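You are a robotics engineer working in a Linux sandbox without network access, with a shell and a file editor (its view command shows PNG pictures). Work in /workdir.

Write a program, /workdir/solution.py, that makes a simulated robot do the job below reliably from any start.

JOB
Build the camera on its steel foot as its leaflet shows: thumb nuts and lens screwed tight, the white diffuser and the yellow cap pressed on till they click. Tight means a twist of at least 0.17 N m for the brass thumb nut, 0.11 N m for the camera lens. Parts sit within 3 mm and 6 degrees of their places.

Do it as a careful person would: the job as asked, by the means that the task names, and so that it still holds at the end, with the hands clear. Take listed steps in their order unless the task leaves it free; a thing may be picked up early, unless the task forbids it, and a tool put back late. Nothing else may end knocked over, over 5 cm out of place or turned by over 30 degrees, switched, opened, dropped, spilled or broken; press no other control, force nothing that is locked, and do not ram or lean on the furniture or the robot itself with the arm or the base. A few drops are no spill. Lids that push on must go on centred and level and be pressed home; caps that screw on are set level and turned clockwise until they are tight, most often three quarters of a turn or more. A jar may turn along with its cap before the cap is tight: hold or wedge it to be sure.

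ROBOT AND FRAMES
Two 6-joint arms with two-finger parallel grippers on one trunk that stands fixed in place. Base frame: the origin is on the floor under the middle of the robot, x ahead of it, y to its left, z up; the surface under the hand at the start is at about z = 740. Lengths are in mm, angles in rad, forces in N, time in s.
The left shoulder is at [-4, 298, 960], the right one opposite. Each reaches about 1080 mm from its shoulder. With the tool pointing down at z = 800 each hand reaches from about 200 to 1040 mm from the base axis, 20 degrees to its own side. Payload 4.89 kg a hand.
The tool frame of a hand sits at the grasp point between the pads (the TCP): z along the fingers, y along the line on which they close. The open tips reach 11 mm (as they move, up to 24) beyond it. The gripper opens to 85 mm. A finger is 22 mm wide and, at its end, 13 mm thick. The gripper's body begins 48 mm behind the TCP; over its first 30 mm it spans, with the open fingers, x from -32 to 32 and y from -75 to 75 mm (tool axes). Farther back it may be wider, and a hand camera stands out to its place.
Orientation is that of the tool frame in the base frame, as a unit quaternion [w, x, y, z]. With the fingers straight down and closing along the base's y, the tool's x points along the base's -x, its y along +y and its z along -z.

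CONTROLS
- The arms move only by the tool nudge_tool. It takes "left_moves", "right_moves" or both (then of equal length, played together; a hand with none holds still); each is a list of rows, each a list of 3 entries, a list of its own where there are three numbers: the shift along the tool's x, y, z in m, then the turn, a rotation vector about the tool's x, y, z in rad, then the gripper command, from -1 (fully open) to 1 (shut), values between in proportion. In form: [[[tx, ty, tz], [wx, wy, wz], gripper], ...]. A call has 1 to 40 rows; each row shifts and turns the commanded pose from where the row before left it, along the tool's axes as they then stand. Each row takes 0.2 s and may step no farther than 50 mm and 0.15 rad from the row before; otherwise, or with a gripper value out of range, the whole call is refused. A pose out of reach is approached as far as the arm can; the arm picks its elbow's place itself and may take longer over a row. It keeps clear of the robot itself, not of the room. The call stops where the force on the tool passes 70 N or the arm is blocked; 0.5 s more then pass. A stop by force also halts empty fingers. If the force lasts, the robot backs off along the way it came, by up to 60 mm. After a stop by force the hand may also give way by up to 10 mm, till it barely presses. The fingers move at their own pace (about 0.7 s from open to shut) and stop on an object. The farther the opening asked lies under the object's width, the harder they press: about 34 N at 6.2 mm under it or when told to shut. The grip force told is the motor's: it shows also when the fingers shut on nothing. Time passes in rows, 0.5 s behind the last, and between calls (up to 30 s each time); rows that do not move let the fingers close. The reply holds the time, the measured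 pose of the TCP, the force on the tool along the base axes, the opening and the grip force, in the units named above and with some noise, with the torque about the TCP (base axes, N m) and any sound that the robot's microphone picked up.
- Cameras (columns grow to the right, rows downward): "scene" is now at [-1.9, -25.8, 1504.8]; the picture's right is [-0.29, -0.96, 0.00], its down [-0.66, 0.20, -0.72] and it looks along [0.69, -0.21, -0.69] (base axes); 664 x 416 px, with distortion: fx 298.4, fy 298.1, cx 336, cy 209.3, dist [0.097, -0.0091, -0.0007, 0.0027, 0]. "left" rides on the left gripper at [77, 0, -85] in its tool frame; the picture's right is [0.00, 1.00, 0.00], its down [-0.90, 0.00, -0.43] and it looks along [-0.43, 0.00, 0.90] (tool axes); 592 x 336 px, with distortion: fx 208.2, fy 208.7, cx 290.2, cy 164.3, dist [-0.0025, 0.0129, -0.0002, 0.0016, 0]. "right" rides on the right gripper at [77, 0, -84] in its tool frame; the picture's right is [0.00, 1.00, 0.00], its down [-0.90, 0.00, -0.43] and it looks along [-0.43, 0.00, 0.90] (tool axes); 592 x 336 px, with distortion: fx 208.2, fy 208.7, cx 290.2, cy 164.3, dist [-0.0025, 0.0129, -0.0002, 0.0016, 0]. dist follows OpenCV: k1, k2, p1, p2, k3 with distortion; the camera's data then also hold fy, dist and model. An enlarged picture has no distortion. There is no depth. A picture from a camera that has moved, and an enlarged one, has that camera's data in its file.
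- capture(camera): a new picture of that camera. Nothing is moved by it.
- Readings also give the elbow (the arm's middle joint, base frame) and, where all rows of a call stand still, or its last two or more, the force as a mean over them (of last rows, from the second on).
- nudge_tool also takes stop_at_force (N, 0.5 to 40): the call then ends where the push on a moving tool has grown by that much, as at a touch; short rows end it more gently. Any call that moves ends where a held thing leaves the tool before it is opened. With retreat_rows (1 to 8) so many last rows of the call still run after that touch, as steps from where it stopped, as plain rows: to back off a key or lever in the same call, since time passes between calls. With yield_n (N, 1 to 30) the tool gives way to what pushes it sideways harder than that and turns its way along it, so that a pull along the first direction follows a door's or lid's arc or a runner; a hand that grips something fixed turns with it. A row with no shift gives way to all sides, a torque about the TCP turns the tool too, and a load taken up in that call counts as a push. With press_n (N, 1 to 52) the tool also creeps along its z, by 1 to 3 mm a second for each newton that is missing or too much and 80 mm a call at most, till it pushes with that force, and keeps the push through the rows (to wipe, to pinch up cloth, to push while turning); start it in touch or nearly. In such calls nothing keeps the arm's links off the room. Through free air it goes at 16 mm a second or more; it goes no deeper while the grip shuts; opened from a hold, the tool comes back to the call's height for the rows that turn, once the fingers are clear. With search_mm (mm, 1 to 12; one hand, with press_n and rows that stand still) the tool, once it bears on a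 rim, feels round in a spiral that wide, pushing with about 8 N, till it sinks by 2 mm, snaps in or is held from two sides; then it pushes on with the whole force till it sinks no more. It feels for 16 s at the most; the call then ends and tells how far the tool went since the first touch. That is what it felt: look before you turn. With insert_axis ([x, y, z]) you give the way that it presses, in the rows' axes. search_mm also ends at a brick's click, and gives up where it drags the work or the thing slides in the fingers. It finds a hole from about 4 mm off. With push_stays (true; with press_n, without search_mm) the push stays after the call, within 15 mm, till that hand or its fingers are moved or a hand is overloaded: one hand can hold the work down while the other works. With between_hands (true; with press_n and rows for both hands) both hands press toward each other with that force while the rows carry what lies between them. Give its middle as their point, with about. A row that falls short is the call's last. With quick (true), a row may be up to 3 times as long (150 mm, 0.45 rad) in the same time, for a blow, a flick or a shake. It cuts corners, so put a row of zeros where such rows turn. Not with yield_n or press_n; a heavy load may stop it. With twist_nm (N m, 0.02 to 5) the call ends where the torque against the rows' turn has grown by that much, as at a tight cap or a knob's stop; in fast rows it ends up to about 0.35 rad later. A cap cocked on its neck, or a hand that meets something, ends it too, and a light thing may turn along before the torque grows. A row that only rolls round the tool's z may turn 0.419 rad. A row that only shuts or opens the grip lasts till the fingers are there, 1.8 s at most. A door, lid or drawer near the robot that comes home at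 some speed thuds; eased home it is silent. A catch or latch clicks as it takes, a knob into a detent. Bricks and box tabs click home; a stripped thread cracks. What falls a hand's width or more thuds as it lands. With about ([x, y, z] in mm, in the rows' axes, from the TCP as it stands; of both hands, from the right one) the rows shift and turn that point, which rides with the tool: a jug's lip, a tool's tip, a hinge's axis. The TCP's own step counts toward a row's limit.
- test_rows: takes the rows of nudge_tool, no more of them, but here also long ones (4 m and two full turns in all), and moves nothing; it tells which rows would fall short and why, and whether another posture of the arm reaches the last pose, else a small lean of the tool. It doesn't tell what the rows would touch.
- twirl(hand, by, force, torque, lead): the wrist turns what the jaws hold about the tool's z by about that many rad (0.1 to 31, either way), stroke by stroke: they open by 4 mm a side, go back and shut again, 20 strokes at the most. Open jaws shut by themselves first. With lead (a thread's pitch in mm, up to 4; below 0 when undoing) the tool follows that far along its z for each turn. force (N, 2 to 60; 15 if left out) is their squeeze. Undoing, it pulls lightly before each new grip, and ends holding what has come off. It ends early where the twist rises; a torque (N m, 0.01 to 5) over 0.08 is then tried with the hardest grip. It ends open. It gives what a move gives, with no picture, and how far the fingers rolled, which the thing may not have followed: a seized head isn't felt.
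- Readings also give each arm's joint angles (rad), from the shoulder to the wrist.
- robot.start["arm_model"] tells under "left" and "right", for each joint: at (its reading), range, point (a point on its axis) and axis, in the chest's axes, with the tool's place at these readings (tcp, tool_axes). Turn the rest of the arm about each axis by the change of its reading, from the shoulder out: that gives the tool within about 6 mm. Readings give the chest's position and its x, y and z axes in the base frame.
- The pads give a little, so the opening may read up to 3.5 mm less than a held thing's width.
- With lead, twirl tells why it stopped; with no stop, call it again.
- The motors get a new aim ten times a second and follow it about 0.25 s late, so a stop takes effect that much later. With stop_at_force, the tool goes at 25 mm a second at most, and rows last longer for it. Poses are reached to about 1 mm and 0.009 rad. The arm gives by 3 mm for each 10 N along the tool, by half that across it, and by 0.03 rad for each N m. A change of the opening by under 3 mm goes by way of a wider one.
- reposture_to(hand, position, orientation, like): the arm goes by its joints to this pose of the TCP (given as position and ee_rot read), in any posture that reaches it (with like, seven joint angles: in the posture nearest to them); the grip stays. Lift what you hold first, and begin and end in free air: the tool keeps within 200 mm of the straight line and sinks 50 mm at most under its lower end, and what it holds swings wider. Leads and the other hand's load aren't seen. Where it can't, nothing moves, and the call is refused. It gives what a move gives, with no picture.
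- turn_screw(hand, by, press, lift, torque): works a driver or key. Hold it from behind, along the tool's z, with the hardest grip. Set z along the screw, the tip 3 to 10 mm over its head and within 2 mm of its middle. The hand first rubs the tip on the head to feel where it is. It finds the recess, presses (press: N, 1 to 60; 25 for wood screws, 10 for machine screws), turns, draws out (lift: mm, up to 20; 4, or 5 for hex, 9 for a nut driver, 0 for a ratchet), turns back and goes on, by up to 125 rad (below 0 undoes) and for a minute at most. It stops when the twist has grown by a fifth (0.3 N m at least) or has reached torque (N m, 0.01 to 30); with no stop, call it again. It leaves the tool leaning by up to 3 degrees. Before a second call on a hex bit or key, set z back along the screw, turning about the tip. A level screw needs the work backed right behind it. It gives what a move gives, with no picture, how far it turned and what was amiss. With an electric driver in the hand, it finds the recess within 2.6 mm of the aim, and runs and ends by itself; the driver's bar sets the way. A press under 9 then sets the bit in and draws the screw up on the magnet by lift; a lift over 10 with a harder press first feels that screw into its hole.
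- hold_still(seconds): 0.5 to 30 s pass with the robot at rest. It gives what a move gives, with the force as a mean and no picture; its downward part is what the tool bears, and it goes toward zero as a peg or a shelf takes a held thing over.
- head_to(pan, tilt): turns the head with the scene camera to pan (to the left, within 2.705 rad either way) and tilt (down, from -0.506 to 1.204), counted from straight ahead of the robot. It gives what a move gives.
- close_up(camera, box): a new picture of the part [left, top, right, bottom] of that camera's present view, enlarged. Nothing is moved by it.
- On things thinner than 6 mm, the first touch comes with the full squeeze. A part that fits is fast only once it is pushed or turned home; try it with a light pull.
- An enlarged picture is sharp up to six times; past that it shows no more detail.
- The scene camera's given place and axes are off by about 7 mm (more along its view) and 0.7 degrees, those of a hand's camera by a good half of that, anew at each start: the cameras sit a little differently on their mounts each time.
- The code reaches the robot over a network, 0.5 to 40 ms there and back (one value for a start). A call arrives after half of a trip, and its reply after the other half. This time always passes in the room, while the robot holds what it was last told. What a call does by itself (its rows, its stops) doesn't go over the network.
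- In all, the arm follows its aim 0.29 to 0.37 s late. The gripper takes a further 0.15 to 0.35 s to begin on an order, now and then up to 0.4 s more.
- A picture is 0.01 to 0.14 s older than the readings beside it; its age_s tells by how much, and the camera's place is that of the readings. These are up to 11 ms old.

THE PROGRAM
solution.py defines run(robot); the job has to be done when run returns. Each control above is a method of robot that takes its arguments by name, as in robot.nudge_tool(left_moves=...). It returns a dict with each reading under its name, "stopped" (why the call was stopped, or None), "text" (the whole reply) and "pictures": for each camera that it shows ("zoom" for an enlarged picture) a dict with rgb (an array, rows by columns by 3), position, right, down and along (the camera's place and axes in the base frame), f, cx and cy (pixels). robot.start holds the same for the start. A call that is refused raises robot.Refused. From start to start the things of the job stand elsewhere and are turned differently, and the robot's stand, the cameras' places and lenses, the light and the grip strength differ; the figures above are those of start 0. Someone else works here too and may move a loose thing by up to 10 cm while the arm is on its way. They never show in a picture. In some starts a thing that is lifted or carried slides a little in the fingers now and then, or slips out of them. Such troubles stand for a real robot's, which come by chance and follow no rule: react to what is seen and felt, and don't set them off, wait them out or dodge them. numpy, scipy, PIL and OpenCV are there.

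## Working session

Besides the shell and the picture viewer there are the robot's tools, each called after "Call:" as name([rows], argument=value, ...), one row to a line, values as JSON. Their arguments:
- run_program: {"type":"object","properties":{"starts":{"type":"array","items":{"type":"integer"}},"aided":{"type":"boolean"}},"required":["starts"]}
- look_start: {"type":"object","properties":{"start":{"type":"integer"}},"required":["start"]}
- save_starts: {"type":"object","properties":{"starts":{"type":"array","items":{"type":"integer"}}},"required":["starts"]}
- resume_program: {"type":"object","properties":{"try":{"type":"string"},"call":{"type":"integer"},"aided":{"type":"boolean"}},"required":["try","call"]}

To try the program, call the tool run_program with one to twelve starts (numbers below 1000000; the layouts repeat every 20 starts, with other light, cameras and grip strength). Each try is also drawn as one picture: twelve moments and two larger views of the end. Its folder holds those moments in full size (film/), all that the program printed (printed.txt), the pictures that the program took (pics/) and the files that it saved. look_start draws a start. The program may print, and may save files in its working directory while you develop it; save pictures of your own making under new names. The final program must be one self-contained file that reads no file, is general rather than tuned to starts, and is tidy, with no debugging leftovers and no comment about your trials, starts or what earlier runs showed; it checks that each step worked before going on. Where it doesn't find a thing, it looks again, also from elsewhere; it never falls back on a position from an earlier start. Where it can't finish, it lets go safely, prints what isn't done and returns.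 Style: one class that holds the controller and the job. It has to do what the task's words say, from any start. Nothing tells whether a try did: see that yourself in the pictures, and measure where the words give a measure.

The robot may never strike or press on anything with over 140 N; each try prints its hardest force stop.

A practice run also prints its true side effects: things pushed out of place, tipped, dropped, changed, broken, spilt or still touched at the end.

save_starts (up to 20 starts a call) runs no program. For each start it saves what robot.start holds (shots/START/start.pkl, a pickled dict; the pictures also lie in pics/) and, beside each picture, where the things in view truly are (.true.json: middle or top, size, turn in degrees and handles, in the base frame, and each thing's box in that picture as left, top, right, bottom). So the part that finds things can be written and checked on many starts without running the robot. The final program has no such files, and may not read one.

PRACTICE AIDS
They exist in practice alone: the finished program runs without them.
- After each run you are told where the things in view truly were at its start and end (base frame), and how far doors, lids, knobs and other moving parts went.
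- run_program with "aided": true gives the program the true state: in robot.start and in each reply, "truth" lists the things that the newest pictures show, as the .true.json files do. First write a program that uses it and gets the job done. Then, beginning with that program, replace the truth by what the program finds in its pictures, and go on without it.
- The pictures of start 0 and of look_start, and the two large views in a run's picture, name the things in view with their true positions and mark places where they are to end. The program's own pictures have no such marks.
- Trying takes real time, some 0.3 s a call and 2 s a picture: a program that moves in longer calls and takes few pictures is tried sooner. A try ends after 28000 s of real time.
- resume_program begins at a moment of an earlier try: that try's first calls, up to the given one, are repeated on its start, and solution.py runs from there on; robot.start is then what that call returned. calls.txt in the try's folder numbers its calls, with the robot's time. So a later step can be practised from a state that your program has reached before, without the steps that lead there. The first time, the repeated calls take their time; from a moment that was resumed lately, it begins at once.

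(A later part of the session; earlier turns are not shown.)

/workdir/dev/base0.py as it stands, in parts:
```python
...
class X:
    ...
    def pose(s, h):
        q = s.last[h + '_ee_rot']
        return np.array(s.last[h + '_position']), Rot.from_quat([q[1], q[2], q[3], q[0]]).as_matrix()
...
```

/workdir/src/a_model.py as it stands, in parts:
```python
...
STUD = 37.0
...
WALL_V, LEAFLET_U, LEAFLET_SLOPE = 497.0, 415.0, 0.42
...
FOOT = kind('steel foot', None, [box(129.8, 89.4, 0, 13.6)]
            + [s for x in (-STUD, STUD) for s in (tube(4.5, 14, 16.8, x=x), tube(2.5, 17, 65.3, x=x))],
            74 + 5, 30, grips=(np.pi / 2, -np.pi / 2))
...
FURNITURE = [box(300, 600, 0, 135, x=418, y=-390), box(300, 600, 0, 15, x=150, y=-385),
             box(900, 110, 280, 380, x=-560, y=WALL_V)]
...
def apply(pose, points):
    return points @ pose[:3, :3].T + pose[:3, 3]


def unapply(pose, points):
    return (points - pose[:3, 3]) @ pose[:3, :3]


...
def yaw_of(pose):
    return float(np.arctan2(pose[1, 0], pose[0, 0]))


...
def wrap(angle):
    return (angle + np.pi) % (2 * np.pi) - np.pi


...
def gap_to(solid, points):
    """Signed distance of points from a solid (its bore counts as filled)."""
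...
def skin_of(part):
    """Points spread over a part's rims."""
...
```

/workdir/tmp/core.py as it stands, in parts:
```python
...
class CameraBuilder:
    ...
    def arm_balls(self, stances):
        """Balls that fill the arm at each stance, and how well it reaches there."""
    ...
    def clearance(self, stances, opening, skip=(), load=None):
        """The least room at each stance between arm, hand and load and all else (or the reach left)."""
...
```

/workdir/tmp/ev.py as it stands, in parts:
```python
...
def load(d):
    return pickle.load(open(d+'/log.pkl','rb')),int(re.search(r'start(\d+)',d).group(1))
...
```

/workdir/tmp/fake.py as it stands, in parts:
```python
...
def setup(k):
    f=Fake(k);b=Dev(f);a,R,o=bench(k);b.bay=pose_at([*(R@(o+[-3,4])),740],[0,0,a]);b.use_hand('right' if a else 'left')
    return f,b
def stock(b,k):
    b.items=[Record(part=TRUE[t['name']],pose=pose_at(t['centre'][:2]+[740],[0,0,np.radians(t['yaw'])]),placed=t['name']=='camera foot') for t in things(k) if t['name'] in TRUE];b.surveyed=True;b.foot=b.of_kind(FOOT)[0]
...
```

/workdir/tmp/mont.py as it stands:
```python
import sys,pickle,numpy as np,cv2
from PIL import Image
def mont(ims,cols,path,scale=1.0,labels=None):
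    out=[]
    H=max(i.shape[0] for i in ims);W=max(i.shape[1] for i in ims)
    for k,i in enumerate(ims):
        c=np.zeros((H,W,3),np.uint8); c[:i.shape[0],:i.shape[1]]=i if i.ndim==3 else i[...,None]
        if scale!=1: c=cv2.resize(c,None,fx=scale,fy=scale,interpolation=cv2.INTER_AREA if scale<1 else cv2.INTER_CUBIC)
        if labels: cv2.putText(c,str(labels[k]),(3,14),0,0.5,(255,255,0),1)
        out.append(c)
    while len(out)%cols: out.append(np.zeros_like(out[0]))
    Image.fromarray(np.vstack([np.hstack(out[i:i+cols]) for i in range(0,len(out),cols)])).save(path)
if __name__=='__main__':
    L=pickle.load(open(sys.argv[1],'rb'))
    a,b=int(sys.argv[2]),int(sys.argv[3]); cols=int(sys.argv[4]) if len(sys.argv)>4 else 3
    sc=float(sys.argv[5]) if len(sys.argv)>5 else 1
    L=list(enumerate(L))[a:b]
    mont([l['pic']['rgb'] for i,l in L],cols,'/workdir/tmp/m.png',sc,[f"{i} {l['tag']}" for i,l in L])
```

```bash
cd /workdir && sed -n 368,432p src/a_model.py; ls runs; ls runs/013_start13 | head -20; sed 's/STOP.*/STOP/; s/|[-0-9. ]*>/>/g' runs/013_start13/trace.txt | cut -c1-170
```

```text
        else:
            ratio = rgb.mean(2) / table_brightness(view, rgb.mean(2), strength < 0.2)
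            match = ramp(ratio, 0.7, 0.5) if tint == 'dark' else ramp(ratio, 1.06, 1.22)
            match = match * ramp(strength, 0.36, 0.24)
        view.tints[tint] = match.astype(np.float32)
    return view.tints[tint]


def table_brightness(view, brightness, grey):
    """The brightness of the bare table round each pixel."""
    typical = np.percentile(brightness[grey], 60) if grey.any() else brightness.mean()
    plain = np.where(grey & (brightness > 0.45 * typical), brightness, typical)
    shrink = min(1.0, max(view.pose[2, 3] - TABLE, 100) / view.f / 4)
    small = cv2.resize(plain, None, fx=shrink, fy=shrink, interpolation=cv2.INTER_AREA)
    small = cv2.medianBlur(np.clip(small, 1, 255).astype(np.uint8), 27)
    return cv2.resize(cv2.blur(small.astype(np.float32), (5, 5)), brightness.shape[::-1])


def paint(canvas, pixels, value):
    outline = cv2.convexHull(np.round(np.clip(pixels, -2000, 3000) * 8).astype(np.int32))
    cv2.fillConvexPoly(canvas, outline, value, shift=3)
    return canvas


def stencil(view, part, pose, corner, scale, shape):
    """A part's image in a window: 1 where it has its colour, 2 where another, else 0."""
    canvas = np.zeros(shape, np.uint8)

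    def pixels(points):
        return (project(view, apply(pose, points)) - corner) * scale

    for s in sorted(part.solids, key=lambda s: s.z1):
        paint(canvas, pixels(hull_points([s])), 1 if s.tinted else 2)
        if s.bore:
            paint(canvas, pixels(rim(s, s.z1, s.bore)), 2)
    for r, z, x in part.marks:
        paint(canvas, pixels(rim(tube(0.85 * r, z, z, x=x), z)), 2)
    bore = min(s.bore for s in part.solids)
    if bore > 10:
        ends = [paint(np.zeros(shape, np.uint8), pixels(rim(part.solids[0], z, bore)), 1)
                for z in (0, part.height)]
        canvas[(ends[0] & ends[1]) > 0] = 0
    return canvas


def slide_stencil(view, tint, known, part, pose, reach):
    """The best agreement of a part's image with a colour map near a pose, and its shift."""
    pixels = project(view, apply(pose, hull_points(part.solids)))
    per_mm = view.f / max(unapply(view.pose, pose[:3, 3])[2], 50)
    scale = min(1.0, 26 / (part.radius * per_mm))
    band = 1 + max(2, round(min(0.35 * part.radius + 1, 6) * per_mm * scale))
    slack = int(reach * per_mm * scale) + 1
    corner = pixels.min(0) - (band + 1) / scale
    width, height = np.minimum(np.ptp(pixels, axis=0) * scale, 200).astype(int) + 2 * band + 3
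    drawn = stencil(view, part, pose, corner, scale, (height, width))
    inner, outer = drawn == 1, (cv2.dilate(drawn, disc(band)) > 0) & (cv2.dilate(drawn, disc(1)) == 0)
    warp = np.c_[np.eye(2) * scale, slack - corner * scale]
    size = (width + 2 * slack, height + 2 * slack)
    tint, known = cv2.warpAffine(tint, warp, size), cv2.warpAffine(known, warp, size)

    def total(image, mask):
        return cv2.matchTemplate(image, mask.astype(np.float32), cv2.TM_CCORR)

    within = total(tint * (0.45 + 0.55 * known), inner) / (inner.sum() + 1)
    around = total(tint * known, outer) / np.maximum(total(known, outer), 0.5 * outer.sum() + 1)
002_start1
003_start0
004_start2
005_start2
006_start2
007_start0
007_start11
007_start14
007_start2
008_start1
008_start13
008_start15
008_start17
008_start24
008_start3
008_start5
008_start7
009_start13
010_start13
011_start13
012_start13
013_start13
calls.pkl
calls.txt
film
film.png
log.pkl
pics
points.pkl
printed.txt
solution.py
trace.txt
== c160 t301 5
   share 0.97
c164 measure(thumb nut@<719.45 507.04 740.00>,[v1]) -> True now <718.86 506.48 740.00>
c170 grip(thumb nut@<718.86 506.48 740.00>,[718.86 506.14 772.45  -1.57  -0.3 ]) -> True | F[-0.3, 0.6, -0.6] T[-0.03, 0.0, -0.02] gap 23.1 held [718.57 506.48   0.  ]
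c172 lower(24,1.00,3) -> True | F[0.8, 0.7, 0.1] T[0.0, 0.01, -0.01] gap 23.1 held [709.12 436.65  -0.1 ] STOP
c174 set_aside() -> None
   share 0.99
c178 measure(thumb nut@<709.12 436.65 739.90>,[v3]) -> True now <709.34 437.10 739.90>
c182 grip(thumb nut@<709.34 437.10 739.90>,[709.34 437.1  770.16  -2.62   0.  ]) -> True | F[-0.3, -0.1, -0.6] T[0.01, 0.0, 0.02] gap 23.4 held [709.15 437.44  -0.1 ]
c184 check_load(v4) -> [<0.12 -0.38 -0.05>,1.00]
c191 lower(6,0.70) -> False | F[0.2, 0.1, 3.0] T[-0.03, 0.03, -0.01] gap 23.4 held [587.84 354.59  61.9 ]
c192 lower(12.90,0.70) -> True | F[0.7, 0.7, 1.0] T[-0.01, -0.04, -0.04] gap 23.4 held [587.89 354.62  62.  ] STOP
c193 lower(13.00,0.50,8) -> True | F[0.5, 0.6, 0.9] T[0.01, -0.02, -0.02] gap 23.4 held [587.89 354.62  61.9 ] STOP
c194 lower(12.90,0.50,12) -> True | F[0.4, 1.0, 0.0] T[0.01, -0.05, 0.0] gap 23.4 held [587.89 354.62  61.9 ] STOP
c194 put(step:thumb nut) -> 4.90
c209 twist_holds(0.23) -> True | F[-4.5, 2.5, 1.6] T[0.02, 0.13, 0.27] gap 23.0 held [587.56 355.19  57.3 ]
c209 screw(step:thumb nut) -> True
   share 1.00
c212 measure(thumb nut@<588.08 354.93 797.00>,[v5]) -> True now <587.29 354.14 797.00>
== c212 t528 6
   share 0.99
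c216 measure(thumb nut@<506.05 512.17 740.00>,[v7]) -> True now <505.40 511.42 740.00>
c220 grip(thumb nut@<505.40 511.42 740.00>,[504.7  507.45 772.68  -1.75  -0.45]) -> True | F[0.1, -0.9, -0.2] T[-0.01, 0.01, -0.02] gap 23.4 held [505.04 511.48  -0.  ]
c222 lower(24,1.00,3) -> True | F[0.2, -0.1, 0.9] T[-0.02, 0.04, 0.05] gap 23.4 held [683.33 437.15   0.2 ] STOP
c224 set_aside() -> None
   share 0.97
c228 measure(thumb nut@<683.33 437.15 740.20>,[v9]) -> True now <683.32 437.60 740.20>
c234 grip(thumb nut@<683.32 437.60 740.20>,[683.32 437.6  770.45  -0.7    0.  ]) -> True | F[-0.3, 0.4, -0.2] T[0.02, 0.0, -0.04] gap 23.1 held [682.8  436.98   0.2 ]
c236 check_load(v10) -> [<-0.00 -0.47 0.06>,1.00]
c243 lower(6,0.70) -> False | F[0.8, -0.4, -0.3] T[-0.02, -0.02, 0.01] gap 23.1 held [583.19 429.26  66.2 ]
c244 lower(17.20,0.70) -> True | F[-0.4, -0.9, -0.1] T[0.03, 0.01, -0.01] gap 23.1 held [583.09 428.56  62.2 ] STOP
c245 lower(13.20,0.50,8) -> True | F[1.0, 0.4, 0.5] T[0.01, -0.02, -0.01] gap 23.1 held [583.09 428.56  62.2 ] STOP
c246 lower(13.20,0.50,12) -> True | F[0.0, -0.3, 0.2] T[-0.03, -0.03, 0.02] gap 23.1 held [583.09 428.56  62.2 ] STOP
c246 put(step:thumb nut) -> 5.20
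c260 twist_holds(0.23) -> True | F[-2.8, -4.7, 0.1] T[-0.05, -0.01, 0.35] gap 23.1 held [583.38 428.23  57.7 ]
c260 screw(step:thumb nut) -> True
   share 0.99
c263 measure(thumb nut@<583.85 428.81 797.00>,[v11]) -> True now <583.11 428.66 797.00>
== c263 t756 7
   share 0.98
c266 measure(colour filter@<622.93 162.86 740.00>,[v13]) -> True now <622.47 162.99 740.00>
c271 grip(colour filter@<622.47 162.99 740.00>,[622.47 162.99 772.46  -0.87   0.  ]) -> True | F[-0.9, -0.5, 0.7] T[0.0, 0.01, 0.01] gap 20.1 held [622.87 163.32  -0.  ]
c273 check_load(v14) -> [<0.40 -0.05 -0.03>,0.98]
c280 lower(8.00,3) -> False | F[-0.3, -0.3, -0.5] T[0.01, -0.02, 0.01] gap 20.1 held [586.98 391.46  65.  ]
c287 lower(6,0.70) -> True | F[-0.1, -0.2, 0.9] T[0.0, 0.0, 0.02] gap 20.1 held [586.92 391.09  62.9 ] STOP
c288 lower(14.90,0.50,8) -> True | F[0.0, 0.1, 1.0] T[0.02, -0.01, 0.01] gap 20.1 held [586.82 391.09  62.7 ] STOP
c289 lower(14.70,0.50,12) -> True | F[-0.5, -0.5, 1.3] T[-0.02, -0.02, 0.01] gap 20.1 held [586.62 391.29  62.1 ] STOP
c289 put(step:colour filter) -> 6.10
   share 0.64
c292 measure(colour filter@<586.62 391.29 802.10>,[v15]) -> True now <583.58 394.63 802.10>
== c292 t791 8
   share 0.87
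c296 measure(lens@<617.66 514.45 740.00>,[v17]) -> True now <617.74 513.88 740.00>
c302 grip(lens@<617.74 513.88 740.00>,[617.85 513.69 807.59  -1.05  -0.3 ]) -> True | F[0.5, -0.8, 0.3] T[0.01, 0.0, -0.02] gap 30.0 held [617.26 513.6    0.  ]
c304 lower(24,1.00,3) -> True | F[-0.7, -0.5, 0.2] T[-0.02, 0.01, 0.0] gap 30.0 held [659.73 436.91   0.2 ] STOP
c306 set_aside() -> None
   share 0.80
c310 measure(lens@<659.73 436.91 740.20>,[v19]) -> True now <659.87 437.04 740.20>
c314 grip(lens@<659.87 437.04 740.20>,[659.87 437.04 805.58  -0.     0.  ]) -> True | F[0.1, -0.4, 0.5] T[0.02, -0.01, 0.0] gap 29.9 held [659.87 437.43   0.2 ]
c316 check_load(v20) -> [<-0.12 0.20 -0.53>,0.80]
c323 lower(14.30,3) -> False | F[0.2, 0.3, -0.7] T[0.0, -0.04, 0.02] gap 29.9 held [585.44 391.68  64.3 ]
c330 lower(6,0.70) -> True | F[0.2, 0.6, -2.5] T[0.01, -0.03, 0.02] gap 29.9 held [585.04 391.68  59.7 ] STOP
c331 lower(9.70,0.50,8) -> True | F[-0.5, 0.6, -0.9] T[0.02, 0.02, 0.0] gap 29.9 held [585.04 391.68  59.7 ] STOP
c332 lower(9.70,0.50,12) -> True | F[-0.7, 0.5, -0.4] T[0.05, 0.02, -0.05] gap 29.9 held [585.04 391.68  59.7 ] STOP
c332 put(step:lens) -> 1.70
c341 twist_holds(0.15) -> True | F[-0.2, -0.1, 0.2] T[-0.01, -0.03, 0.2] gap 29.5 held [585.94 391.92  58.4 ]
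c341 screw(step:lens) -> True
   share 0.83
c344 measure(lens@<586.26 391.63 798.00>,[v21]) -> True now <585.18 391.90 798.00>
== c344 t946 9
   share 0.94
c348 measure(focus ring@<881.27 563.75 740.00>,[v23]) -> True now <881.03 563.94 740.00>
c354 grip(focus ring@<881.03 563.94 740.00>,[873.41 557.56 766.16  -2.44  -0.75]) -> True | F[-0.3, 0.4, -0.7] T[0.0, -0.03, -0.01] gap 40.9 held [880.86 564.14   0.  ]
c356 lower(24,1.00,3) -> True | F[-0.5, 0.5, 0.0] T[-0.02, -0.01, -0.02] gap 40.9 held [758.85 436.84   0.4 ] STOP
c358 set_aside() -> None
   share 0.94
c362 measure(focus ring@<758.85 436.84 740.40>,[v25]) -> True now <758.78 437.19 740.40>
c366 grip(focus ring@<758.78 437.19 740.40>,[758.78 437.19 764.99  -0.7    0.  ]) -> True | F[0.3, 0.4, 0.9] T[0.01, -0.01, -0.01] gap 40.6 held [758.74 437.16   0.4 ]
c368 check_load(v26) -> [<-0.32 -0.29 -0.85>,0.90]
c375 lower(6,0.70) -> False | F[0.0, -0.2, 0.9] T[0.02, -0.02, -0.03] gap 40.6 held [585.62 391.53 118.1 ]
c376 lower(32.10,3) -> False | F[0.2, 0.6, -0.4] T[0.0, 0.02, 0.04] gap 40.6 held [585.22 391.73  87.1 ]
c377 lower(13.10,0.70) -> True | F[1.3, -0.4, 0.2] T[0.0, 0.01, 0.02] gap 40.6 held [585.42 392.13  81.8 ] STOP
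c377 put(step:focus ring) -> -0.20
   share 0.86
c380 measure(focus ring@<585.42 392.13 821.80>,[v27]) -> True now <585.55 391.87 821.80>
== c380 t1006 10
   share 0.79
c384 measure(light ring@<792.94 543.55 740.00>,[v29]) -> True now <792.90 543.28 740.00>
c388 grip(light ring@<792.90 543.28 740.00>,[793.94 541.49 765.12  -1.05  -0.45]) -> True | F[0.3, -0.2, -1.4] T[0.01, -0.01, 0.01] gap 57.7 held [793.01 543.34   0.  ]
c390 lower(24,1.00,3) -> True | F[0.6, 0.6, 0.2] T[-0.03, 0.04, 0.01] gap 57.7 held [758.44 437.38   0.11] STOP
c392 set_aside() -> None
   share 0.81
c396 measure(light ring@<758.44 437.38 740.11>,[v31]) -> True now <758.44 437.32 740.11>
c400 grip(light ring@<758.44 437.32 740.11>,[758.44 437.32 762.36  -0.7    0.  ]) -> True | F[-0.2, -0.4, -0.5] T[-0.02, -0.01, 0.01] gap 57.8 held [758.46 437.34   0.11]
c402 check_load(v32) -> [<0.08 -0.16 -0.27>,0.81]
c409 lower(6,0.70) -> False | F[0.0, -0.2, 0.5] T[0.0, 0.01, -0.01] gap 57.8 held [585.55 391.47 118.41]
c410 lower(20.41,3) -> False | F[-0.6, -0.6, -0.2] T[-0.02, 0.01, 0.0] gap 57.8 held [585.57 391.51  98.11]
c411 lower(12.11,0.70) -> True | F[0.0, -0.3, 0.3] T[0.01, -0.05, 0.0] gap 57.8 held [585.37 391.51  93.41] STOP
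c411 put(step:light ring) -> -0.59
   share 0.79
c414 measure(light ring@<585.37 391.51 833.41>,[v33]) -> True now <585.47 391.84 833.41>
== c414 t1060 11
   share 0.99
c418 measure(diffuser@<840.53 416.90 740.00>,[v35]) -> True now <840.61 417.04 740.00>
c422 grip(diffuser@<840.61 417.04 740.00>,[840.61 417.04 761.25  -0.7    0.  ]) -> True | F[0.1, 0.5, 0.0] T[0.0, 0.02, 0.0] gap 57.9 held [840.5  416.91   0.  ]
c424 check_load(v36) -> [<0.07 -0.05 -0.23>,0.91]
c426 lower(9.00,3) -> False | F[-0.4, -0.6, -0.4] T[-0.01, 0.0, 0.02] gap 57.9 held [586.34 392.2  116.  ]
c433 lower(6,0.70) -> False | F[0.0, -0.1, -0.2] T[0.01, 0.01, 0.0] gap 57.9 held [585.51 391.82 109.5 ]
c434 lower(8.50,0.70) -> True | F[0.7, -0.4, -0.2] T[0.04, 0.0, -0.02] gap 57.9 held [585.41 391.72 108.1 ] STOP
c434 put(step:diffuser) -> -0.90
   share 0.32
c443 measure(diffuser@<586.14 391.50 843.40>,[v37]) -> False now <586.14 391.50 843.40>
== c443 t1104 12
   share 0.99
c447 measure(dust cap@<611.65 284.37 740.00>,[v39]) -> True now <611.67 284.15 740.00>
c453 grip(dust cap@<611.67 284.15 740.00>,[611.67 284.15 768.71  -1.92   0.  ]) -> True | F[-0.1, 0.0, -0.4] T[0.0, 0.0, 0.01] gap 36.7 held [612.24 283.94   0.  ]
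c455 check_load(v40) -> [<-0.05 -0.32 0.09>,0.91]
c457 lower(6,0.70) -> False | F[-2.6, 0.0, 0.2] T[-0.04, 0.08, 0.01] gap 36.7 held [585.57 391.67 118.7 ]
c458 lower(2.70,3) -> False | F[-1.0, -0.4, 2.1] T[0.04, -0.02, -0.01] gap 36.7 held [585.41 391.82 117.5 ]
c459 lower(13.50,0.70) -> True | F[-0.1, 0.4, 1.5] T[0.01, -0.02, -0.03] gap 36.7 held [585.41 391.82 117.5 ] STOP
c460 lower(13.50,0.50,8) -> True | F[0.0, -0.5, 0.9] T[0.02, -0.03, 0.03] gap 36.7 held [585.41 391.92 117.5 ] STOP
c461 lower(13.50,0.50,12) -> True | F[-3.2, -1.3, 1.0] T[0.05, -0.11, 0.0] gap 36.7 held [585.3  391.99 116.5 ] STOP
c461 put(step:dust cap) -> 4.50
   share 0.54
c470 measure(dust cap@<585.77 392.57 850.70>,[v41]) -> True now <586.74 394.40 850.70>
== c470 t1146 13
```

```bash
cd /workdir && cat runs/013_start13/printed.txt | cut -c1-330; cat tmp/fake.py tmp/ev.py tmp/ov.py tmp/calls.py tmp/ed.py
```

```text
|fingers rolled: 13.998|strokes: 6 [587.8 355.  829.3] [([740.0, 754.0], 0), ([800.0, 814.0], 0)]
|fingers rolled: 13.998|strokes: 6 [587.  354.3 829.8] [([740.0, 754.0], 0), ([798.0, 812.0], 0)]
|fingers rolled: 9.355|strokes: 5|stopped: the twist at the wrist rose to the torque asked for [587.  354.3 828.2] [([740.0, 754.0], 0), ([797.0, 811.0], 0)]
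|fingers rolled: 13.998|strokes: 6 [583.5 428.6 832.6] [([800.0, 814.0], 0), ([797.0, 811.0], 0)]
|fingers rolled: 13.998|strokes: 6 [583.2 428.6 829.7] [([798.0, 812.0], 0), ([797.0, 811.0], 0)]
|fingers rolled: 10.402|strokes: 6|stopped: the twist at the wrist rose to the torque asked for [583.  428.2 827.7] [([797.0, 811.0], 0), ([797.0, 811.0], 0)]
|fingers rolled: 13.998|strokes: 6 [584.7 391.5 864.7] [([798.0, 863.0], 0)]
|fingers rolled: 4.555|strokes: 4|stopped: the twist at the wrist rose to the torque asked for [585.1 391.8 863.6] [([797.0, 862.0], 0)]
10  [585.53 391.66 848.  ] [-2.1, -0.6, 9.6] [([848.0, 857.0], 0)] ['chest position', 'chest axes', 'head pan, tilt', 'truth', 'pictures']
18  [585.91 391.43 846.5 ] [-2.3, -2.1, 15.7] [([848.0, 857.0], 0)] ['chest position', 'chest axes', 'head pan, tilt', 'truth', 'pictures']
26  [586.11 391.43 843.6 ] [-5.3, -2.4, 25.3] [([848.0, 857.0], 0)] ['chest position', 'chest axes', 'head pan, tilt', 'truth', 'pictures']
34  [586.15 391.52 843.3 ] [-6.3, -3.0, 33.4] [([848.0, 857.0], 0)] ['chest position', 'chest axes', 'head pan, tilt', 'truth', 'pictures']
42  [586.16 391.56 843.2 ] [-8.7, -3.6, 40.9] [([848.0, 857.0], 0)] ['chest position', 'chest axes', 'head pan, tilt', 'truth', 'pictures']
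10  [585.3  391.99 856.4 ] [-4.3, -1.4, 7.5] [([856.0, 870.0], 0)] ['chest position', 'chest axes', 'head pan, tilt', 'truth', 'pictures']
18  [585.3  391.99 856.4 ] [-6.5, -1.5, 18.2] [([856.0, 870.0], 0)] ['chest position', 'chest axes', 'head pan, tilt', 'truth', 'pictures']
26  [585.31 391.92 856.3 ] [-8.4, -1.1, 24.7] [([856.0, 869.0], 0)] ['chest position', 'chest axes', 'head pan, tilt', 'truth', 'pictures']
34 |heard: snap [585.5  392.69 850.7 ] [-8.1, 2.4, 31.5] [([856.0, 869.0], 0)] ['chest axes', 'head pan, tilt', 'heard', 'truth', 'pictures']
42  [585.57 392.74 850.6 ] [-9.8, 1.6, 42.2] [([856.0, 869.0], 0)] ['chest position', 'chest axes', 'head pan, tilt', 'truth', 'pictures']
"""kinematic stand-in for planning checks"""
import sys,pickle,time;sys.path[:0]=['/workdir/tmp']
from devcore import *
from bench import bench,things
class Fake:
    def __init__(s,k):
        s.start=pickle.load(open(f'/workdir/shots/{k}/start.pkl','rb'));s.r=dict(s.start);s.rows=0
        s.P={h:pose_at(s.r[h+'_position'],[0,np.pi,0]) for h in('left','right')}
    def nudge_tool(s,left_moves=None,right_moves=None,**k):
        h='left' if left_moves else 'right';rows=left_moves or right_moves;assert len(rows)<=40
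        for t,w,g in rows:
            assert np.linalg.norm(t)<=.05 and (np.linalg.norm(w)<=.15 or np.linalg.norm(w[:2])==0),(t,w);s.P[h]=s.P[h]@pose_at(np.array(t)*1000,w);s.rows+=1
        q=Rotation.from_matrix(s.P[h][:3,:3]).as_quat();s.r=dict(s.r);s.r.update({h+'_position':s.P[h][:3,3].tolist(),h+'_ee_rot':[q[3],*q[:3]],h+'_opening':(1-g)*42.5});return s.r
def setup(k):
    f=Fake(k);b=Dev(f);a,R,o=bench(k);b.bay=pose_at([*(R@(o+[-3,4])),740],[0,0,a]);b.use_hand('right' if a else 'left')
    return f,b
def stock(b,k):
    b.items=[Record(part=TRUE[t['name']],pose=pose_at(t['centre'][:2]+[740],[0,0,np.radians(t['yaw'])]),placed=t['name']=='camera foot') for t in things(k) if t['name'] in TRUE];b.surveyed=True;b.foot=b.of_kind(FOOT)[0]
if __name__=='__main__':
  for k in (0,2,11,14,18):
    f,b=setup(k);b.picture=lambda *a:(stance_of(b.tool),unapply(b.bay,b.tool[:3,3]));t=time.time()
    print(k,[(np.r_[v[1],v[0][3:]*57].round().astype(int).tolist()) for v in b.scan(0)],f.rows,round(time.time()-t,1))
import sys,pickle,glob,time,re;sys.path[:0]=['/workdir/tmp']
from devcore import *
from bench import bench,things
from mont import mont
def load(d):
    return pickle.load(open(d+'/log.pkl','rb')),int(re.search(r'start(\d+)',d).group(1))
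def view_from(l,fix=None):
    v=make_view(l['pic']);h=l['hand'];r=l['reading'];w,x,y,z=r[h+'_ee_rot']
    v.tool=pose_at(r[h+'_position']);v.tool[:3,:3]=v.pose[:3,:3]@CAMERA_AXES.T
    v.told[:3,3]=apply(v.tool,CAMERA_PLACE);v.pose=v.told@(l['fix'] if fix is None else fix)
    v.hand=[(gripper_solids(r[h+'_opening']),v.tool,1.0)];return v
def truth_items(k):
    return [Record(part=TRUE[t['name']],pose=pose_at(t['centre'][:2]+[740],[0,0,np.radians(t['yaw'])]),placed=False) for t in things(k%20) if t['name'] in TRUE]
def draw(v,part,pose,im=None,col=(0,255,0),scale=1):
    im=np.clip(v.rgb,0,255).astype('u1') if im is None else im
    p=edges_of(part,unapply(pose,v.pose[:3,3]))[0];s=edges_seen(v,part,pose)
    for x,y in (project(v,apply(pose,p[s]))+.5)*scale-.5:
        if 0<=x<im.shape[1]-1 and 0<=y<im.shape[0]-1: im[int(round(y)),int(round(x))]=col
    return im
"""overlay: run a b [cols]"""
from ev import *
d=sorted(glob.glob('/workdir/runs/*'+sys.argv[1]+'*'))[-1];L,k=load(d);ims=[];lab=[]
idx=[int(a) for a in sys.argv[2].split(',')] if ':' not in sys.argv[2] else range(*map(int,sys.argv[2].split(':')))
for i in idx:
    if i>=len(L): break
    l=L[i];v=view_from(l);im=np.clip(v.rgb*min(1.8,120/np.median(v.rgb)),0,255).astype('u1')
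    if len(sys.argv)<=5:
      for ki,pose,placed in (L[i+1] if i+1<len(L) and not l['load'] else l)['items']:
        if (not l['load'] or ki!=l['load'][0] or placed) and in_picture(v,project(v,pose[:3,3]),-200): draw(v,KINDS[ki],pose,im)
      if l['load']: draw(v,KINDS[l['load'][0]],v.tool@l['load'][1],im,(255,0,255))
    ims.append(im);lab.append(f"{i} {l['tag']}")
mont(ims,int(sys.argv[3]) if len(sys.argv)>3 else 3,'/workdir/tmp/m.png',float(sys.argv[4]) if len(sys.argv)>4 else 1,lab)
import sys,pickle,glob
d=sorted(glob.glob('/workdir/runs/*'+sys.argv[1]+'*'))[-1];C=pickle.load(open(d+'/calls.pkl','rb'))
for n,name,k,r in C:
    if int(sys.argv[2])<=n<=int(sys.argv[3]):
        print(n,name,{a:(b if 'moves' not in a else (len(b),b[0])) for a,b in k.items()});print('   ',r.get('text','').replace('\n',' | ')[:int(sys.argv[4]) if len(sys.argv)>4 else 900])
class F:
    def __init__(s,p): s.p='/workdir/src/'+p;s.s=open(s.p).read()
    def rep(s,a,b):
        assert s.s.count(a)==1,(s.s.count(a),a)
        s.s=s.s.replace(a,b);s.save()
    def cut(s,a,b,new):
        assert s.s.count(a)==1,(s.s.count(a),a)
        i=s.s.index(a);j=s.s.index(b,i+1) if b else len(s.s);s.s=s.s[:i]+new+s.s[j:];s.save()
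    def save(s): open(s.p,'w').write(s.s)
```

```bash
cd /workdir/tmp && python3 - <<'E'
import pickle
C=pickle.load(open('/workdir/runs/013_start13/calls.pkl','rb'))
for n,name,k,r in C:
    if 432<=n<=470 and name!='close_up':
        m=k.get('left_moves')
        print(n,name,{a:b for a,b in k.items() if 'moves' not in a},m and (len(m),[round(x*1000,1) for x in m[0][0]],round(m[0][2],2)),r.get('left_position'),r.get('left_force'),r.get('left_opening'),r.get('left_grip_force'),r.get('heard'),(r.get('stopped') or '')[:60])
E
cat ../runs/013_start13/calls.txt | tail -3; cat ../start0/pics/000_scene.true.json 2>/dev/null | head -5; ls ../start0 ../start0/pics
```

```text
432 nudge_tool {} (1, [0.3, -0.2, 0.0], 1.0) [585.3, 392.3, 877.3] [-0.6, 0.3, -0.8] 57.9 26.4 None 
433 nudge_tool {'stop_at_force': 6.0} (9, [0.0, 0.0, 0.7], 1.0) [585.4, 392.0, 870.8] [0.0, -0.1, -0.2] 57.9 26.7 None 
434 nudge_tool {'stop_at_force': 6.0} (13, [0.0, 0.0, 0.7], 1.0) [585.3, 391.9, 869.4] [0.7, -0.4, -0.2] 57.9 26.5 snap stopped in row 8 (left hand): the force on the tool changed 
435 nudge_tool {'press_n': 10} (8, [-0.0, -0.0, -0.0], 1.0) [585.4, 391.8, 869.3] [-2.1, -0.6, 9.6] 57.9 27.1 None 
436 nudge_tool {'press_n': 18} (8, [-0.0, -0.0, -0.0], 1.0) [585.7, 391.6, 867.8] [-2.3, -2.1, 15.7] 57.9 26.7 None 
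437 nudge_tool {'press_n': 26} (8, [-0.0, 0.0, -0.0], 1.0) [585.9, 391.6, 864.9] [-5.3, -2.4, 25.3] 57.9 26.8 None 
438 nudge_tool {'press_n': 34} (8, [-0.0, 0.0, -0.0], 1.0) [585.9, 391.7, 864.6] [-6.3, -3.0, 33.4] 57.9 26.2 None 
439 nudge_tool {'press_n': 42} (8, [-0.0, 0.0, -0.0], 1.0) [585.9, 391.7, 864.5] [-8.7, -3.6, 40.9] 57.9 26.6 None 
440 nudge_tool {} (1, [-0.2, 0.0, -12.6], 1.0) [586.0, 391.6, 864.7] [-4.0, -0.9, 13.7] 57.9 26.9 pop 
441 nudge_tool {} (1, [0.0, 0.0, 0.0], -0.58) [585.9, 391.8, 863.9] [-0.3, -0.3, 0.0] 67.8 0.0 None 
442 nudge_tool {} (4, [-0.1, -0.0, -9.7], -0.58) [585.4, 392.2, 898.2] [-0.4, 0.0, 0.0] 67.8 0.1 None 
444 nudge_tool {} (1, [-0.0, 0.0, -0.0], -0.2) [585.4, 392.2, 898.3] [0.3, 0.3, 0.5] 51.2 0.1 None 
445 nudge_tool {} (13, [-8.5, -7.1, 0.1], -0.2) [612.1, 284.3, 841.6] [0.5, 0.8, 0.0] 51.2 0.1 None 
448 nudge_tool {} (5, [-0.1, -0.0, 11.2], -0.2) [611.4, 284.0, 785.1] [-0.3, 0.1, 0.6] 51.2 0.0 None 
449 nudge_tool {'stop_at_force': 5} (6, [0.0, 0.0, 2.8], -0.2) [611.2, 283.8, 768.1] [0.2, 0.3, 0.2] 51.2 0.1 None 
450 nudge_tool {} (1, [0.5, 0.3, -0.6], -0.2) [611.9, 284.8, 769.2] [0.4, -1.0, -0.3] 51.2 0.1 None 
451 nudge_tool {} (1, [-0.4, 0.0, 0.3], -0.2) [611.1, 283.5, 769.2] [0.3, 0.3, -0.1] 51.2 0.0 None 
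452 nudge_tool {} (1, [0.4, 0.1, 0.2], -0.2) [612.1, 283.9, 769.1] [1.3, -0.3, 0.0] 51.2 0.0 None 
453 nudge_tool {} (1, [0.0, 0.0, -0.0], 1.0) [612.2, 283.9, 768.9] [-0.1, 0.0, -0.4] 36.7 27.2 None 
454 nudge_tool {} (12, [0.1, 0.0, -30.0], 1.0) [584.3, 391.9, 903.1] [-0.4, 0.0, -0.4] 36.7 26.7 None 
456 nudge_tool {} (1, [0.1, 0.7, 9.3], 1.0) [585.3, 391.9, 893.7] [0.0, 0.3, 0.4] 36.7 26.9 None 
457 nudge_tool {'stop_at_force': 6.0} (9, [-0.0, 0.0, 0.7], 1.0) [585.7, 391.6, 887.6] [-2.6, 0.0, 0.2] 36.7 26.8 None 
458 nudge_tool {'stop_at_force': 6.0} (1, [-0.0, 0.0, 2.7], 1.0) [585.5, 391.8, 886.4] [-1.0, -0.4, 2.1] 36.7 26.8 None 
459 nudge_tool {'stop_at_force': 6.0} (20, [-0.0, 0.0, 0.7], 1.0) [585.5, 391.8, 886.4] [-0.1, 0.4, 1.5] 36.7 26.6 None stopped in row 5 (left hand): the force on the tool changed 
460 nudge_tool {'stop_at_force': 8} (28, [-0.0, 0.0, 0.5], 1.0) [585.5, 391.9, 886.4] [0.0, -0.5, 0.9] 36.7 26.5 None stopped in row 10 (left hand): the force on the tool changed
461 nudge_tool {'stop_at_force': 12} (28, [-0.0, 0.0, 0.5], 1.0) [585.3, 391.9, 885.4] [-3.2, -1.3, 1.0] 36.7 26.5 snap stopped in row 12 (left hand): the force on the tool changed
462 nudge_tool {'press_n': 10} (8, [-0.0, 0.0, 0.0], 1.0) [585.3, 391.9, 885.3] [-4.3, -1.4, 7.5] 36.7 26.7 None 
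463 nudge_tool {'press_n': 18} (8, [-0.0, 0.0, 0.0], 1.0) [585.3, 391.9, 885.3] [-6.5, -1.5, 18.2] 36.7 26.7 None 
464 nudge_tool {'press_n': 26} (8, [-0.0, 0.0, 0.0], 1.0) [585.4, 391.9, 885.2] [-8.4, -1.1, 24.7] 36.7 26.7 None 
465 nudge_tool {'press_n': 34} (8, [0.0, 0.0, -0.0], 1.0) [585.5, 392.6, 879.6] [-8.1, 2.4, 31.5] 36.7 26.4 snap 
466 nudge_tool {'press_n': 42} (8, [-0.0, 0.0, 0.0], 1.0) [585.6, 392.6, 879.5] [-9.8, 1.6, 42.2] 36.7 26.7 None 
467 nudge_tool {} (1, [0.1, -0.0, -12.6], 1.0) [585.9, 392.5, 879.6] [-6.5, 1.2, 13.5] 36.7 26.5 pop 
468 nudge_tool {} (1, [-0.0, 0.0, 0.0], -0.08) [585.8, 392.5, 879.7] [0.5, -0.2, -0.1] 46.4 0.0 snap 
469 nudge_tool {} (3, [0.0, -0.0, -7.8], -0.08) [585.8, 392.5, 898.0] [0.4, 0.5, -0.8] 46.4 0.0 None 
468 1145.0 s nudge_tool
469 1146.2 s nudge_tool
470 1146.2 s close_up
../start0:
pics

../start0/pics:
000_left.json
000_left.png
000_right.json
000_right.png
000_scene.json
000_scene.png
```

View /workdir/runs/013_start13/film.png

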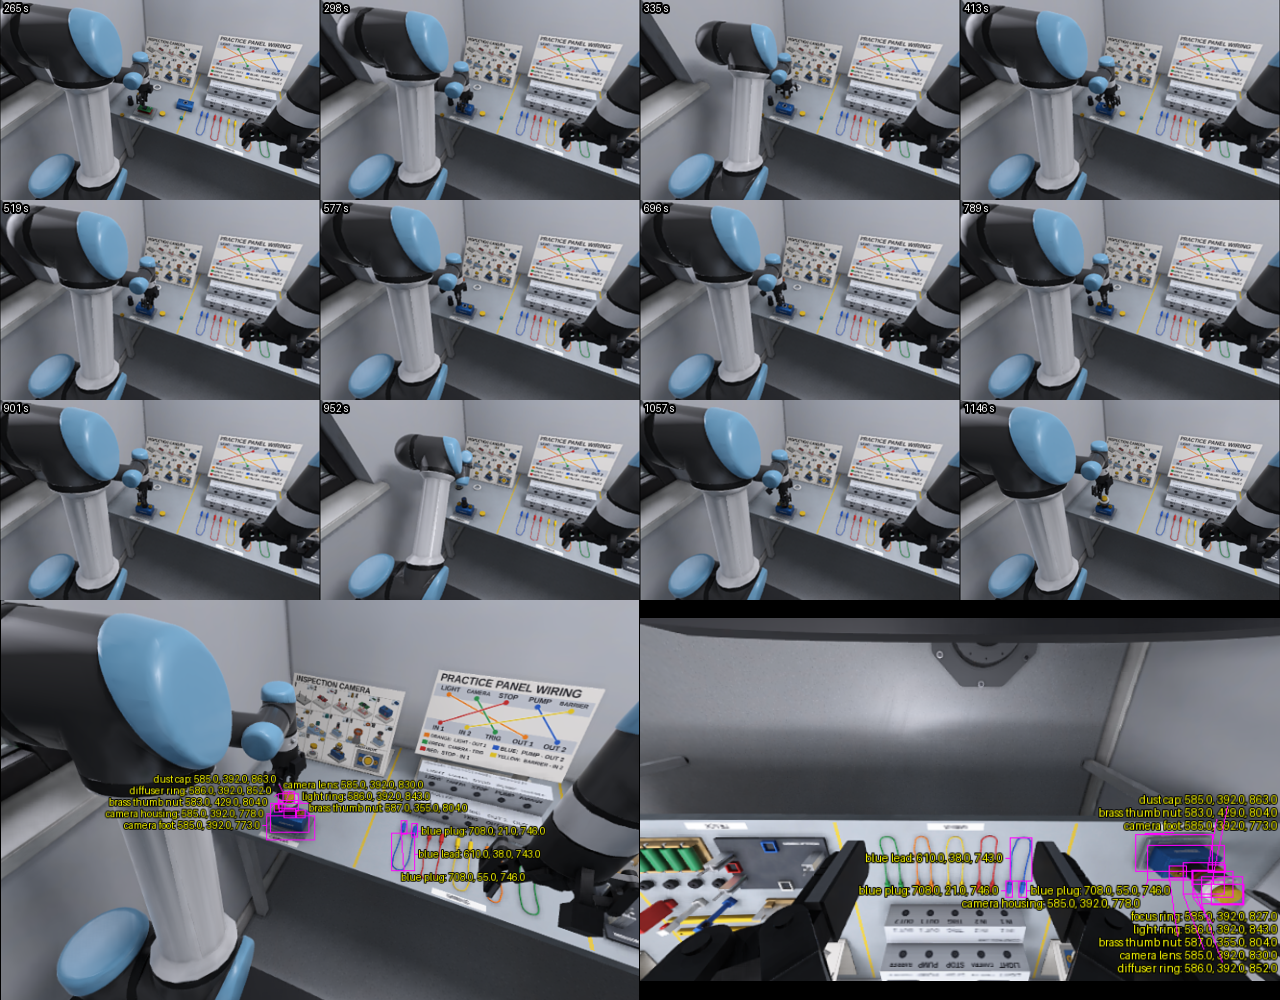

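```bash
cd /workdir/tmp && export OMP_NUM_THREADS=1 OPENBLAS_NUM_THREADS=1 && cat bench.py && python3 - <<'E'
from fake import *
for k in range(20):
    f,b=setup(k);stock(b,k);F=b.foot.pose
    out=[]
    for x in(-STUD,0,STUD):
        p=apply(F,np.array([x,0,45. if x==0 else 65.]))
        st=np.array([[*p,h,0] for h in np.linspace(-np.pi,np.pi,24,endpoint=False)])
        c=b.clearance(st,33,b.items);out.append((int(np.median(c)),int(np.sort(c)[2]),int(c.max())))
    st=np.array([[*apply(F,np.array([0,0,45.])),yaw_of(F)+h,0] for h in (0,np.pi)])
    near=min((gap_to(FOOT.solids[0],unapply(F,apply(i.pose,skin_of(i.part)))*[1,1,0]+[0,0,1]).min(),i.part.name) for i in b.items if i is not b.foot)
    print(k,b.hand,unapply(b.bay,F[:3,3])[:2].round(),round(np.degrees(wrap(yaw_of(F)-yaw_of(b.bay)))),out,b.clearance(st,33,b.items).round(),round(near[0]),near[1])
f,b=setup(11);stock(b,11)
for i in b.items: print(i.part.name,unapply(b.bay,i.pose[:3,3])[:2].round(),round(np.degrees(yaw_of(i.pose))))
E
```

```text
import json,numpy as np,pickle,cv2
names=['camera foot','processor board','brass spacer','sensor board','camera housing','brass thumb nut','colour filter','camera lens','focus ring','light ring','diffuser ring','dust cap']
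FA=(0,1,5,7,8,10,12,14,15,16)
def things(s):
    T={}
    for c in ('scene','left','right'):
        for t in json.load(open(f'/workdir/shots/{s}/pics/000_{c}.true.json'))['things']: T[(t['name'],tuple(t['centre']))]=t
    return list(T.values())
def bench(s):
    a=-np.pi/4 if s%20 in FA else 0;R=np.array([[np.cos(a),-np.sin(a)],[np.sin(a),np.cos(a)]])
    for t in things(s%20):
        if 'lead' in t['name'] or 'plug' in t['name']:
            u,v=R.T@t['centre'][:2];k=['blue','red','yellow'].index(t['name'].split()[0])
            if 'lead' in t['name']: o=np.array([u-610,v+80*k-138])
            else:
                o=min((np.array([u-708,v+80*k-w]) for w in (155,121)),key=lambda o:abs(o[1]/50-round(o[1]/50)))
            o=np.round(o/50)*50+[505,251];return a,R,o
if __name__=='__main__':
  for s in range(20):
    a,R,o=bench(s);T=[t for t in things(s) if t['name'] in names];Q=np.array([R.T@t['centre'][:2]-o for t in T])
    f=[q for q,t in zip(Q,T) if t['name']=='camera foot'][0]
    far=[(t['name'][:9],q.round().astype(int).tolist(),int(np.hypot(*(np.array(t['centre'][:2])-[60,-420 if a else 420])))) for q,t in zip(Q,T) if (np.hypot(*(np.array(t['centre'][:2])-[60,-420]))>985 if a else q[1]>430)]
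    print(s,o,'foot',f.round(),'u',Q[:,0].min().round(),Q[:,0].max().round(),'v',Q[:,1].min().round(),Q[:,1].max().round(),far)
  L=pickle.load(open('/workdir/tmp/geo.pkl','rb'))
  H={}
  for s in range(20):
    d=pickle.load(open(f'/workdir/shots/{s}/start.pkl','rb'))
    for c in ('left','right'):
        im=d['pictures'][c]['rgb'].astype('f4');ch=im/(im.sum(2,keepdims=True)+1);w=np.median(ch[im.sum(2)>200],0);im=im/(3*w)
        a=(im[...,0]-.5*im[...,1]-.5*im[...,2])/(im.max(2)+12);b=.866*(im[...,1]-im[...,2])/(im.max(2)+12);m=np.hypot(a,b);h=np.degrees(np.arctan2(b,a))
        H.setdefault('white',[]).append((w[0]/w[1]*100,w[2]/w[1]))
        for t in json.load(open(f'/workdir/shots/{s}/pics/000_{c}.true.json'))['things']:
            if 'box' not in t: continue
            x0,y0,x1,y1=t['box'];mm=m[y0:y1,x0:x1]
            if mm.size>60 and (mm>.3).mean()>.3:
                k=mm>np.percentile(mm,70);H.setdefault(t['name'],[]).append((np.median(h[y0:y1,x0:x1][k]),np.median(mm[k])))
  for k,v in H.items():
    if k in names+['white']: print(k,len(v),np.percentile(v,[0,10,50,90,100],axis=0).T.round(2).tolist())
0 right [143. 290.] -102 [(71, 66, 71), (51, 51, 51), (71, 71, 71)] [52. 52.] 24 sensor board
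1 right [110. 236.] -178 [(71, 71, 71), (51, 51, 51), (71, 64, 71)] [52. 52.] 21 spacer
2 left [108. 151.] 123 [(71, 71, 71), (51, 51, 51), (71, 56, 71)] [52. 52.] 38 thumb nut
3 left [102. 238.] -100 [(38, 38, 38), (51, 51, 51), (71, 68, 71)] [52. 52.] 29 sensor board
4 left [102. 224.] -153 [(71, 52, 71), (51, 47, 51), (63, 50, 63)] [24. 52.] 43 focus ring
5 right [130. 255.] -86 [(71, 71, 71), (51, 51, 51), (71, 71, 71)] [52. 52.] 35 spacer
6 left [122. 247.] -94 [(44, 44, 44), (51, 51, 51), (71, 71, 71)] [52. 52.] 39 thumb nut
7 right [146. 158.] 88 [(71, 60, 71), (51, 51, 51), (71, 71, 71)] [52. 52.] 40 diffuser
8 right [111. 207.] -113 [(71, 71, 71), (51, 51, 51), (71, 71, 71)] [52. 52.] 31 spacer
9 left [116. 196.] 163 [(71, 71, 71), (51, 51, 51), (63, 63, 63)] [52. 52.] 64 thumb nut
10 right [ 92. 267.] 163 [(71, 71, 71), (51, 51, 51), (71, 59, 71)] [52. 52.] 56 lens
11 left [ 59. 374.] 92 [(-35, -35, -35), (-59, -59, -59), (-66, -66, -66)] [-60. -60.] 65 processor board
12 right [116. 230.] -90 [(71, 69, 71), (51, 51, 51), (71, 52, 71)] [52. 52.] 23 sensor board
13 left [ 84. 237.] -87 [(13, 13, 13), (41, 41, 41), (70, 70, 70)] [42. 42.] 26 dust cap
14 right [101. 251.] -3 [(71, 49, 71), (51, 51, 51), (71, 71, 71)] [52. 52.] 24 colour filter
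15 right [173. 290.] -176 [(71, 71, 71), (51, 51, 51), (71, 71, 71)] [52. 52.] 25 focus ring
16 right [154. 249.] -104 [(71, 71, 71), (51, 51, 51), (71, 71, 71)] [52. 52.] 39 lens
17 left [116. 230.] -90 [(50, 50, 50), (51, 51, 51), (71, 70, 71)] [52. 52.] 23 thumb nut
18 left [129. 211.] 101 [(71, 50, 71), (51, 51, 51), (45, 45, 45)] [52. 52.] 41 spacer
19 left [ 72. 256.] 5 [(30, 30, 30), (31, 31, 31), (46, 46, 46)] [31. 31.] 42 spacer
steel foot [ 59. 374.] 92
processor board [218. 336.] -12
spacer [80. 86.] 87
spacer [291.  65.] -51
sensor board [188. -38.] -157
housing [201. 143.] 59
colour filter [181.  51.] 67
focus ring [ 88. 195.] -166
light ring [336. 368.] -81
thumb nut [286. 165.] 7
thumb nut [240. 434.] -56
lens [197. 258.] 44
diffuser [365. 228.] 31
dust cap [373.  80.] 1
```

```bash
cd /workdir/tmp && export OMP_NUM_THREADS=1 OPENBLAS_NUM_THREADS=1 && python3 - <<'E'
from fake import *
for k in (11,13,3,6,19,17,2):
    f,b=setup(k);stock(b,k);F=b.foot.pose
    print(k,'bay',b.bay[:2,3],'base in bay',unapply(b.bay,b.arm.base).round())
    if k in(11,13):
      for x in(-STUD,0,STUD):
        p=apply(F,np.array([x,0,45. if x==0 else 65.]))
        c,r,reach,bear=b.arm_balls(np.array([[*p,0,0]]));L=unapply(b.bay,c[0])
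        print('  tcp',unapply(b.bay,p).round());
        for l,rr in zip(L,r): print('      ',l.round(),rr,'wall',round(WALL_V-l[1]-rr),'sill',round(gap_to(FURNITURE[2],l)-rr))
f,b=setup(11);stock(b,11)
for u in (60,100,140,180,220):
    print(u,[int(b.clearance(np.array([[*apply(b.bay,np.array([u,v,65.])),0.5,0]]),33,b.items)[0]) for v in range(200,420,20)])
E
ls /workdir/runs/007_start11 /workdir/runs/007_start11/film /workdir/shots/11/pics
```

```text
11 bay [502. 205.] base in bay [-442.  215.  220.]
  tcp [ 60. 337.  65.]
       [ 60. 337. 307.] 68.0 wall 92 sill 132
       [-28. 289. 307.] 68.0 wall 140 sill 106
       [-92. 407. 307.] 75.0 wall 15 sill -35
       [-305.  290.  615.] 92.0 wall 115 sill 188
       [-134.  383.  369.] 52.0 wall 62 sill 7
       [-177.  360.  430.] 52.0 wall 85 sill 44
       [-220.  337.  492.] 52.0 wall 108 sill 102
       [-262.  313.  553.] 60.0 wall 124 sill 156
  tcp [ 59. 374.  45.]
       [ 59. 374. 287.] 68.0 wall 55 sill 114
       [-26. 320. 287.] 68.0 wall 109 sill 80
       [-97. 434. 287.] 75.0 wall -12 sill -60
       [-291.  311.  605.] 92.0 wall 94 sill 169
       [-136.  409.  351.] 52.0 wall 36 sill -19
       [-175.  385.  414.] 52.0 wall 60 sill 15
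       [-213.  360.  478.] 52.0 wall 85 sill 76
       [-252.  336.  542.] 60.0 wall 101 sill 134
  tcp [ 58. 411.  65.]
       [ 58. 411. 307.] 68.0 wall 18 sill 103
       [-23. 352. 307.] 68.0 wall 77 sill 57
       [-102.  461.  307.] 75.0 wall -39 sill -67
       [-304.  315.  609.] 92.0 wall 90 sill 170
       [-142.  432.  367.] 52.0 wall 13 sill -42
       [-183.  402.  428.] 52.0 wall 43 sill 10
       [-223.  373.  488.] 52.0 wall 72 sill 76
       [-264.  344.  549.] 60.0 wall 93 sill 135
13 bay [502. 155.] base in bay [-442.  265.  220.]
  tcp [ 82. 274.  65.]
       [ 82. 274. 307.] 68.0 wall 155 sill 187
       [-14. 247. 307.] 68.0 wall 182 sill 149
       [-51. 376. 307.] 75.0 wall 46 sill 14
       [-286.  309.  613.] 92.0 wall 96 sill 176
       [-98. 362. 368.] 52.0 wall 83 sill 29
       [-145.  349.  429.] 52.0 wall 96 sill 53
       [-192.  336.  491.] 52.0 wall 109 sill 101
       [-239.  322.  552.] 60.0 wall 115 sill 149
  tcp [ 84. 237.  45.]
       [ 84. 237. 287.] 68.0 wall 192 sill 214
       [-14. 217. 287.] 68.0 wall 212 sill 177
       [-41. 348. 287.] 75.0 wall 74 sill 42
       [-266.  302.  605.] 92.0 wall 103 sill 173
       [-86. 339. 351.] 52.0 wall 106 sill 54
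       [-131.  329.  414.] 52.0 wall 116 sill 66
       [-176.  320.  478.] 52.0 wall 125 sill 104
       [-221.  311.  541.] 60.0 wall 126 sill 148
  tcp [ 86. 200.  65.]
       [ 86. 200. 307.] 68.0 wall 229 sill 243
       [-13. 187. 307.] 68.0 wall 242 sill 205
       [-31. 320. 307.] 75.0 wall 102 sill 71
       [-276.  287.  611.] 92.0 wall 118 sill 186
       [-80. 313. 368.] 52.0 wall 132 sill 80
       [-129.  307.  429.] 52.0 wall 138 sill 92
       [-178.  300.  489.] 52.0 wall 145 sill 127
       [-227.  294.  550.] 60.0 wall 143 sill 166
3 bay [502. 255.] base in bay [-442.  165.  220.]
6 bay [452. 255.] base in bay [-392.  165.  220.]
19 bay [452. 205.] base in bay [-392.  215.  220.]
17 bay [452. 255.] base in bay [-392.  165.  220.]
2 bay [502. 255.] base in bay [-442.  165.  220.]
60 [66, 51, 36, 21, 6, -8, -23, -37, -50, -61, -63]
100 [71, 67, 52, 38, 24, 12, 0, -8, -15, -25, -37]
140 [71, 71, 71, 64, 49, 33, 18, 3, -12, -27, -43]
180 [71, 71, 71, 62, 46, 30, 14, 0, -16, -32, -48]
220 [71, 71, 71, 59, 43, 27, 11, -4, -20, -36, -52]
/workdir/runs/007_start11:
calls.txt
film
film.png
log.pkl
pics
printed.txt
solution.py

/workdir/runs/007_start11/film:
00_0s.png
01_6s.png
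02_12s.png
03_12s.png
04_26s.png
05_66s.png
06_72s.png
07_85s.png
08_123s.png
09_123s.png
10_132s.png
11_132s.png

/workdir/shots/11/pics:
000_left.json
000_left.png
000_left.true.json
000_right.json
000_right.png
000_right.true.json
000_scene.json
000_scene.png
000_scene.true.json
```

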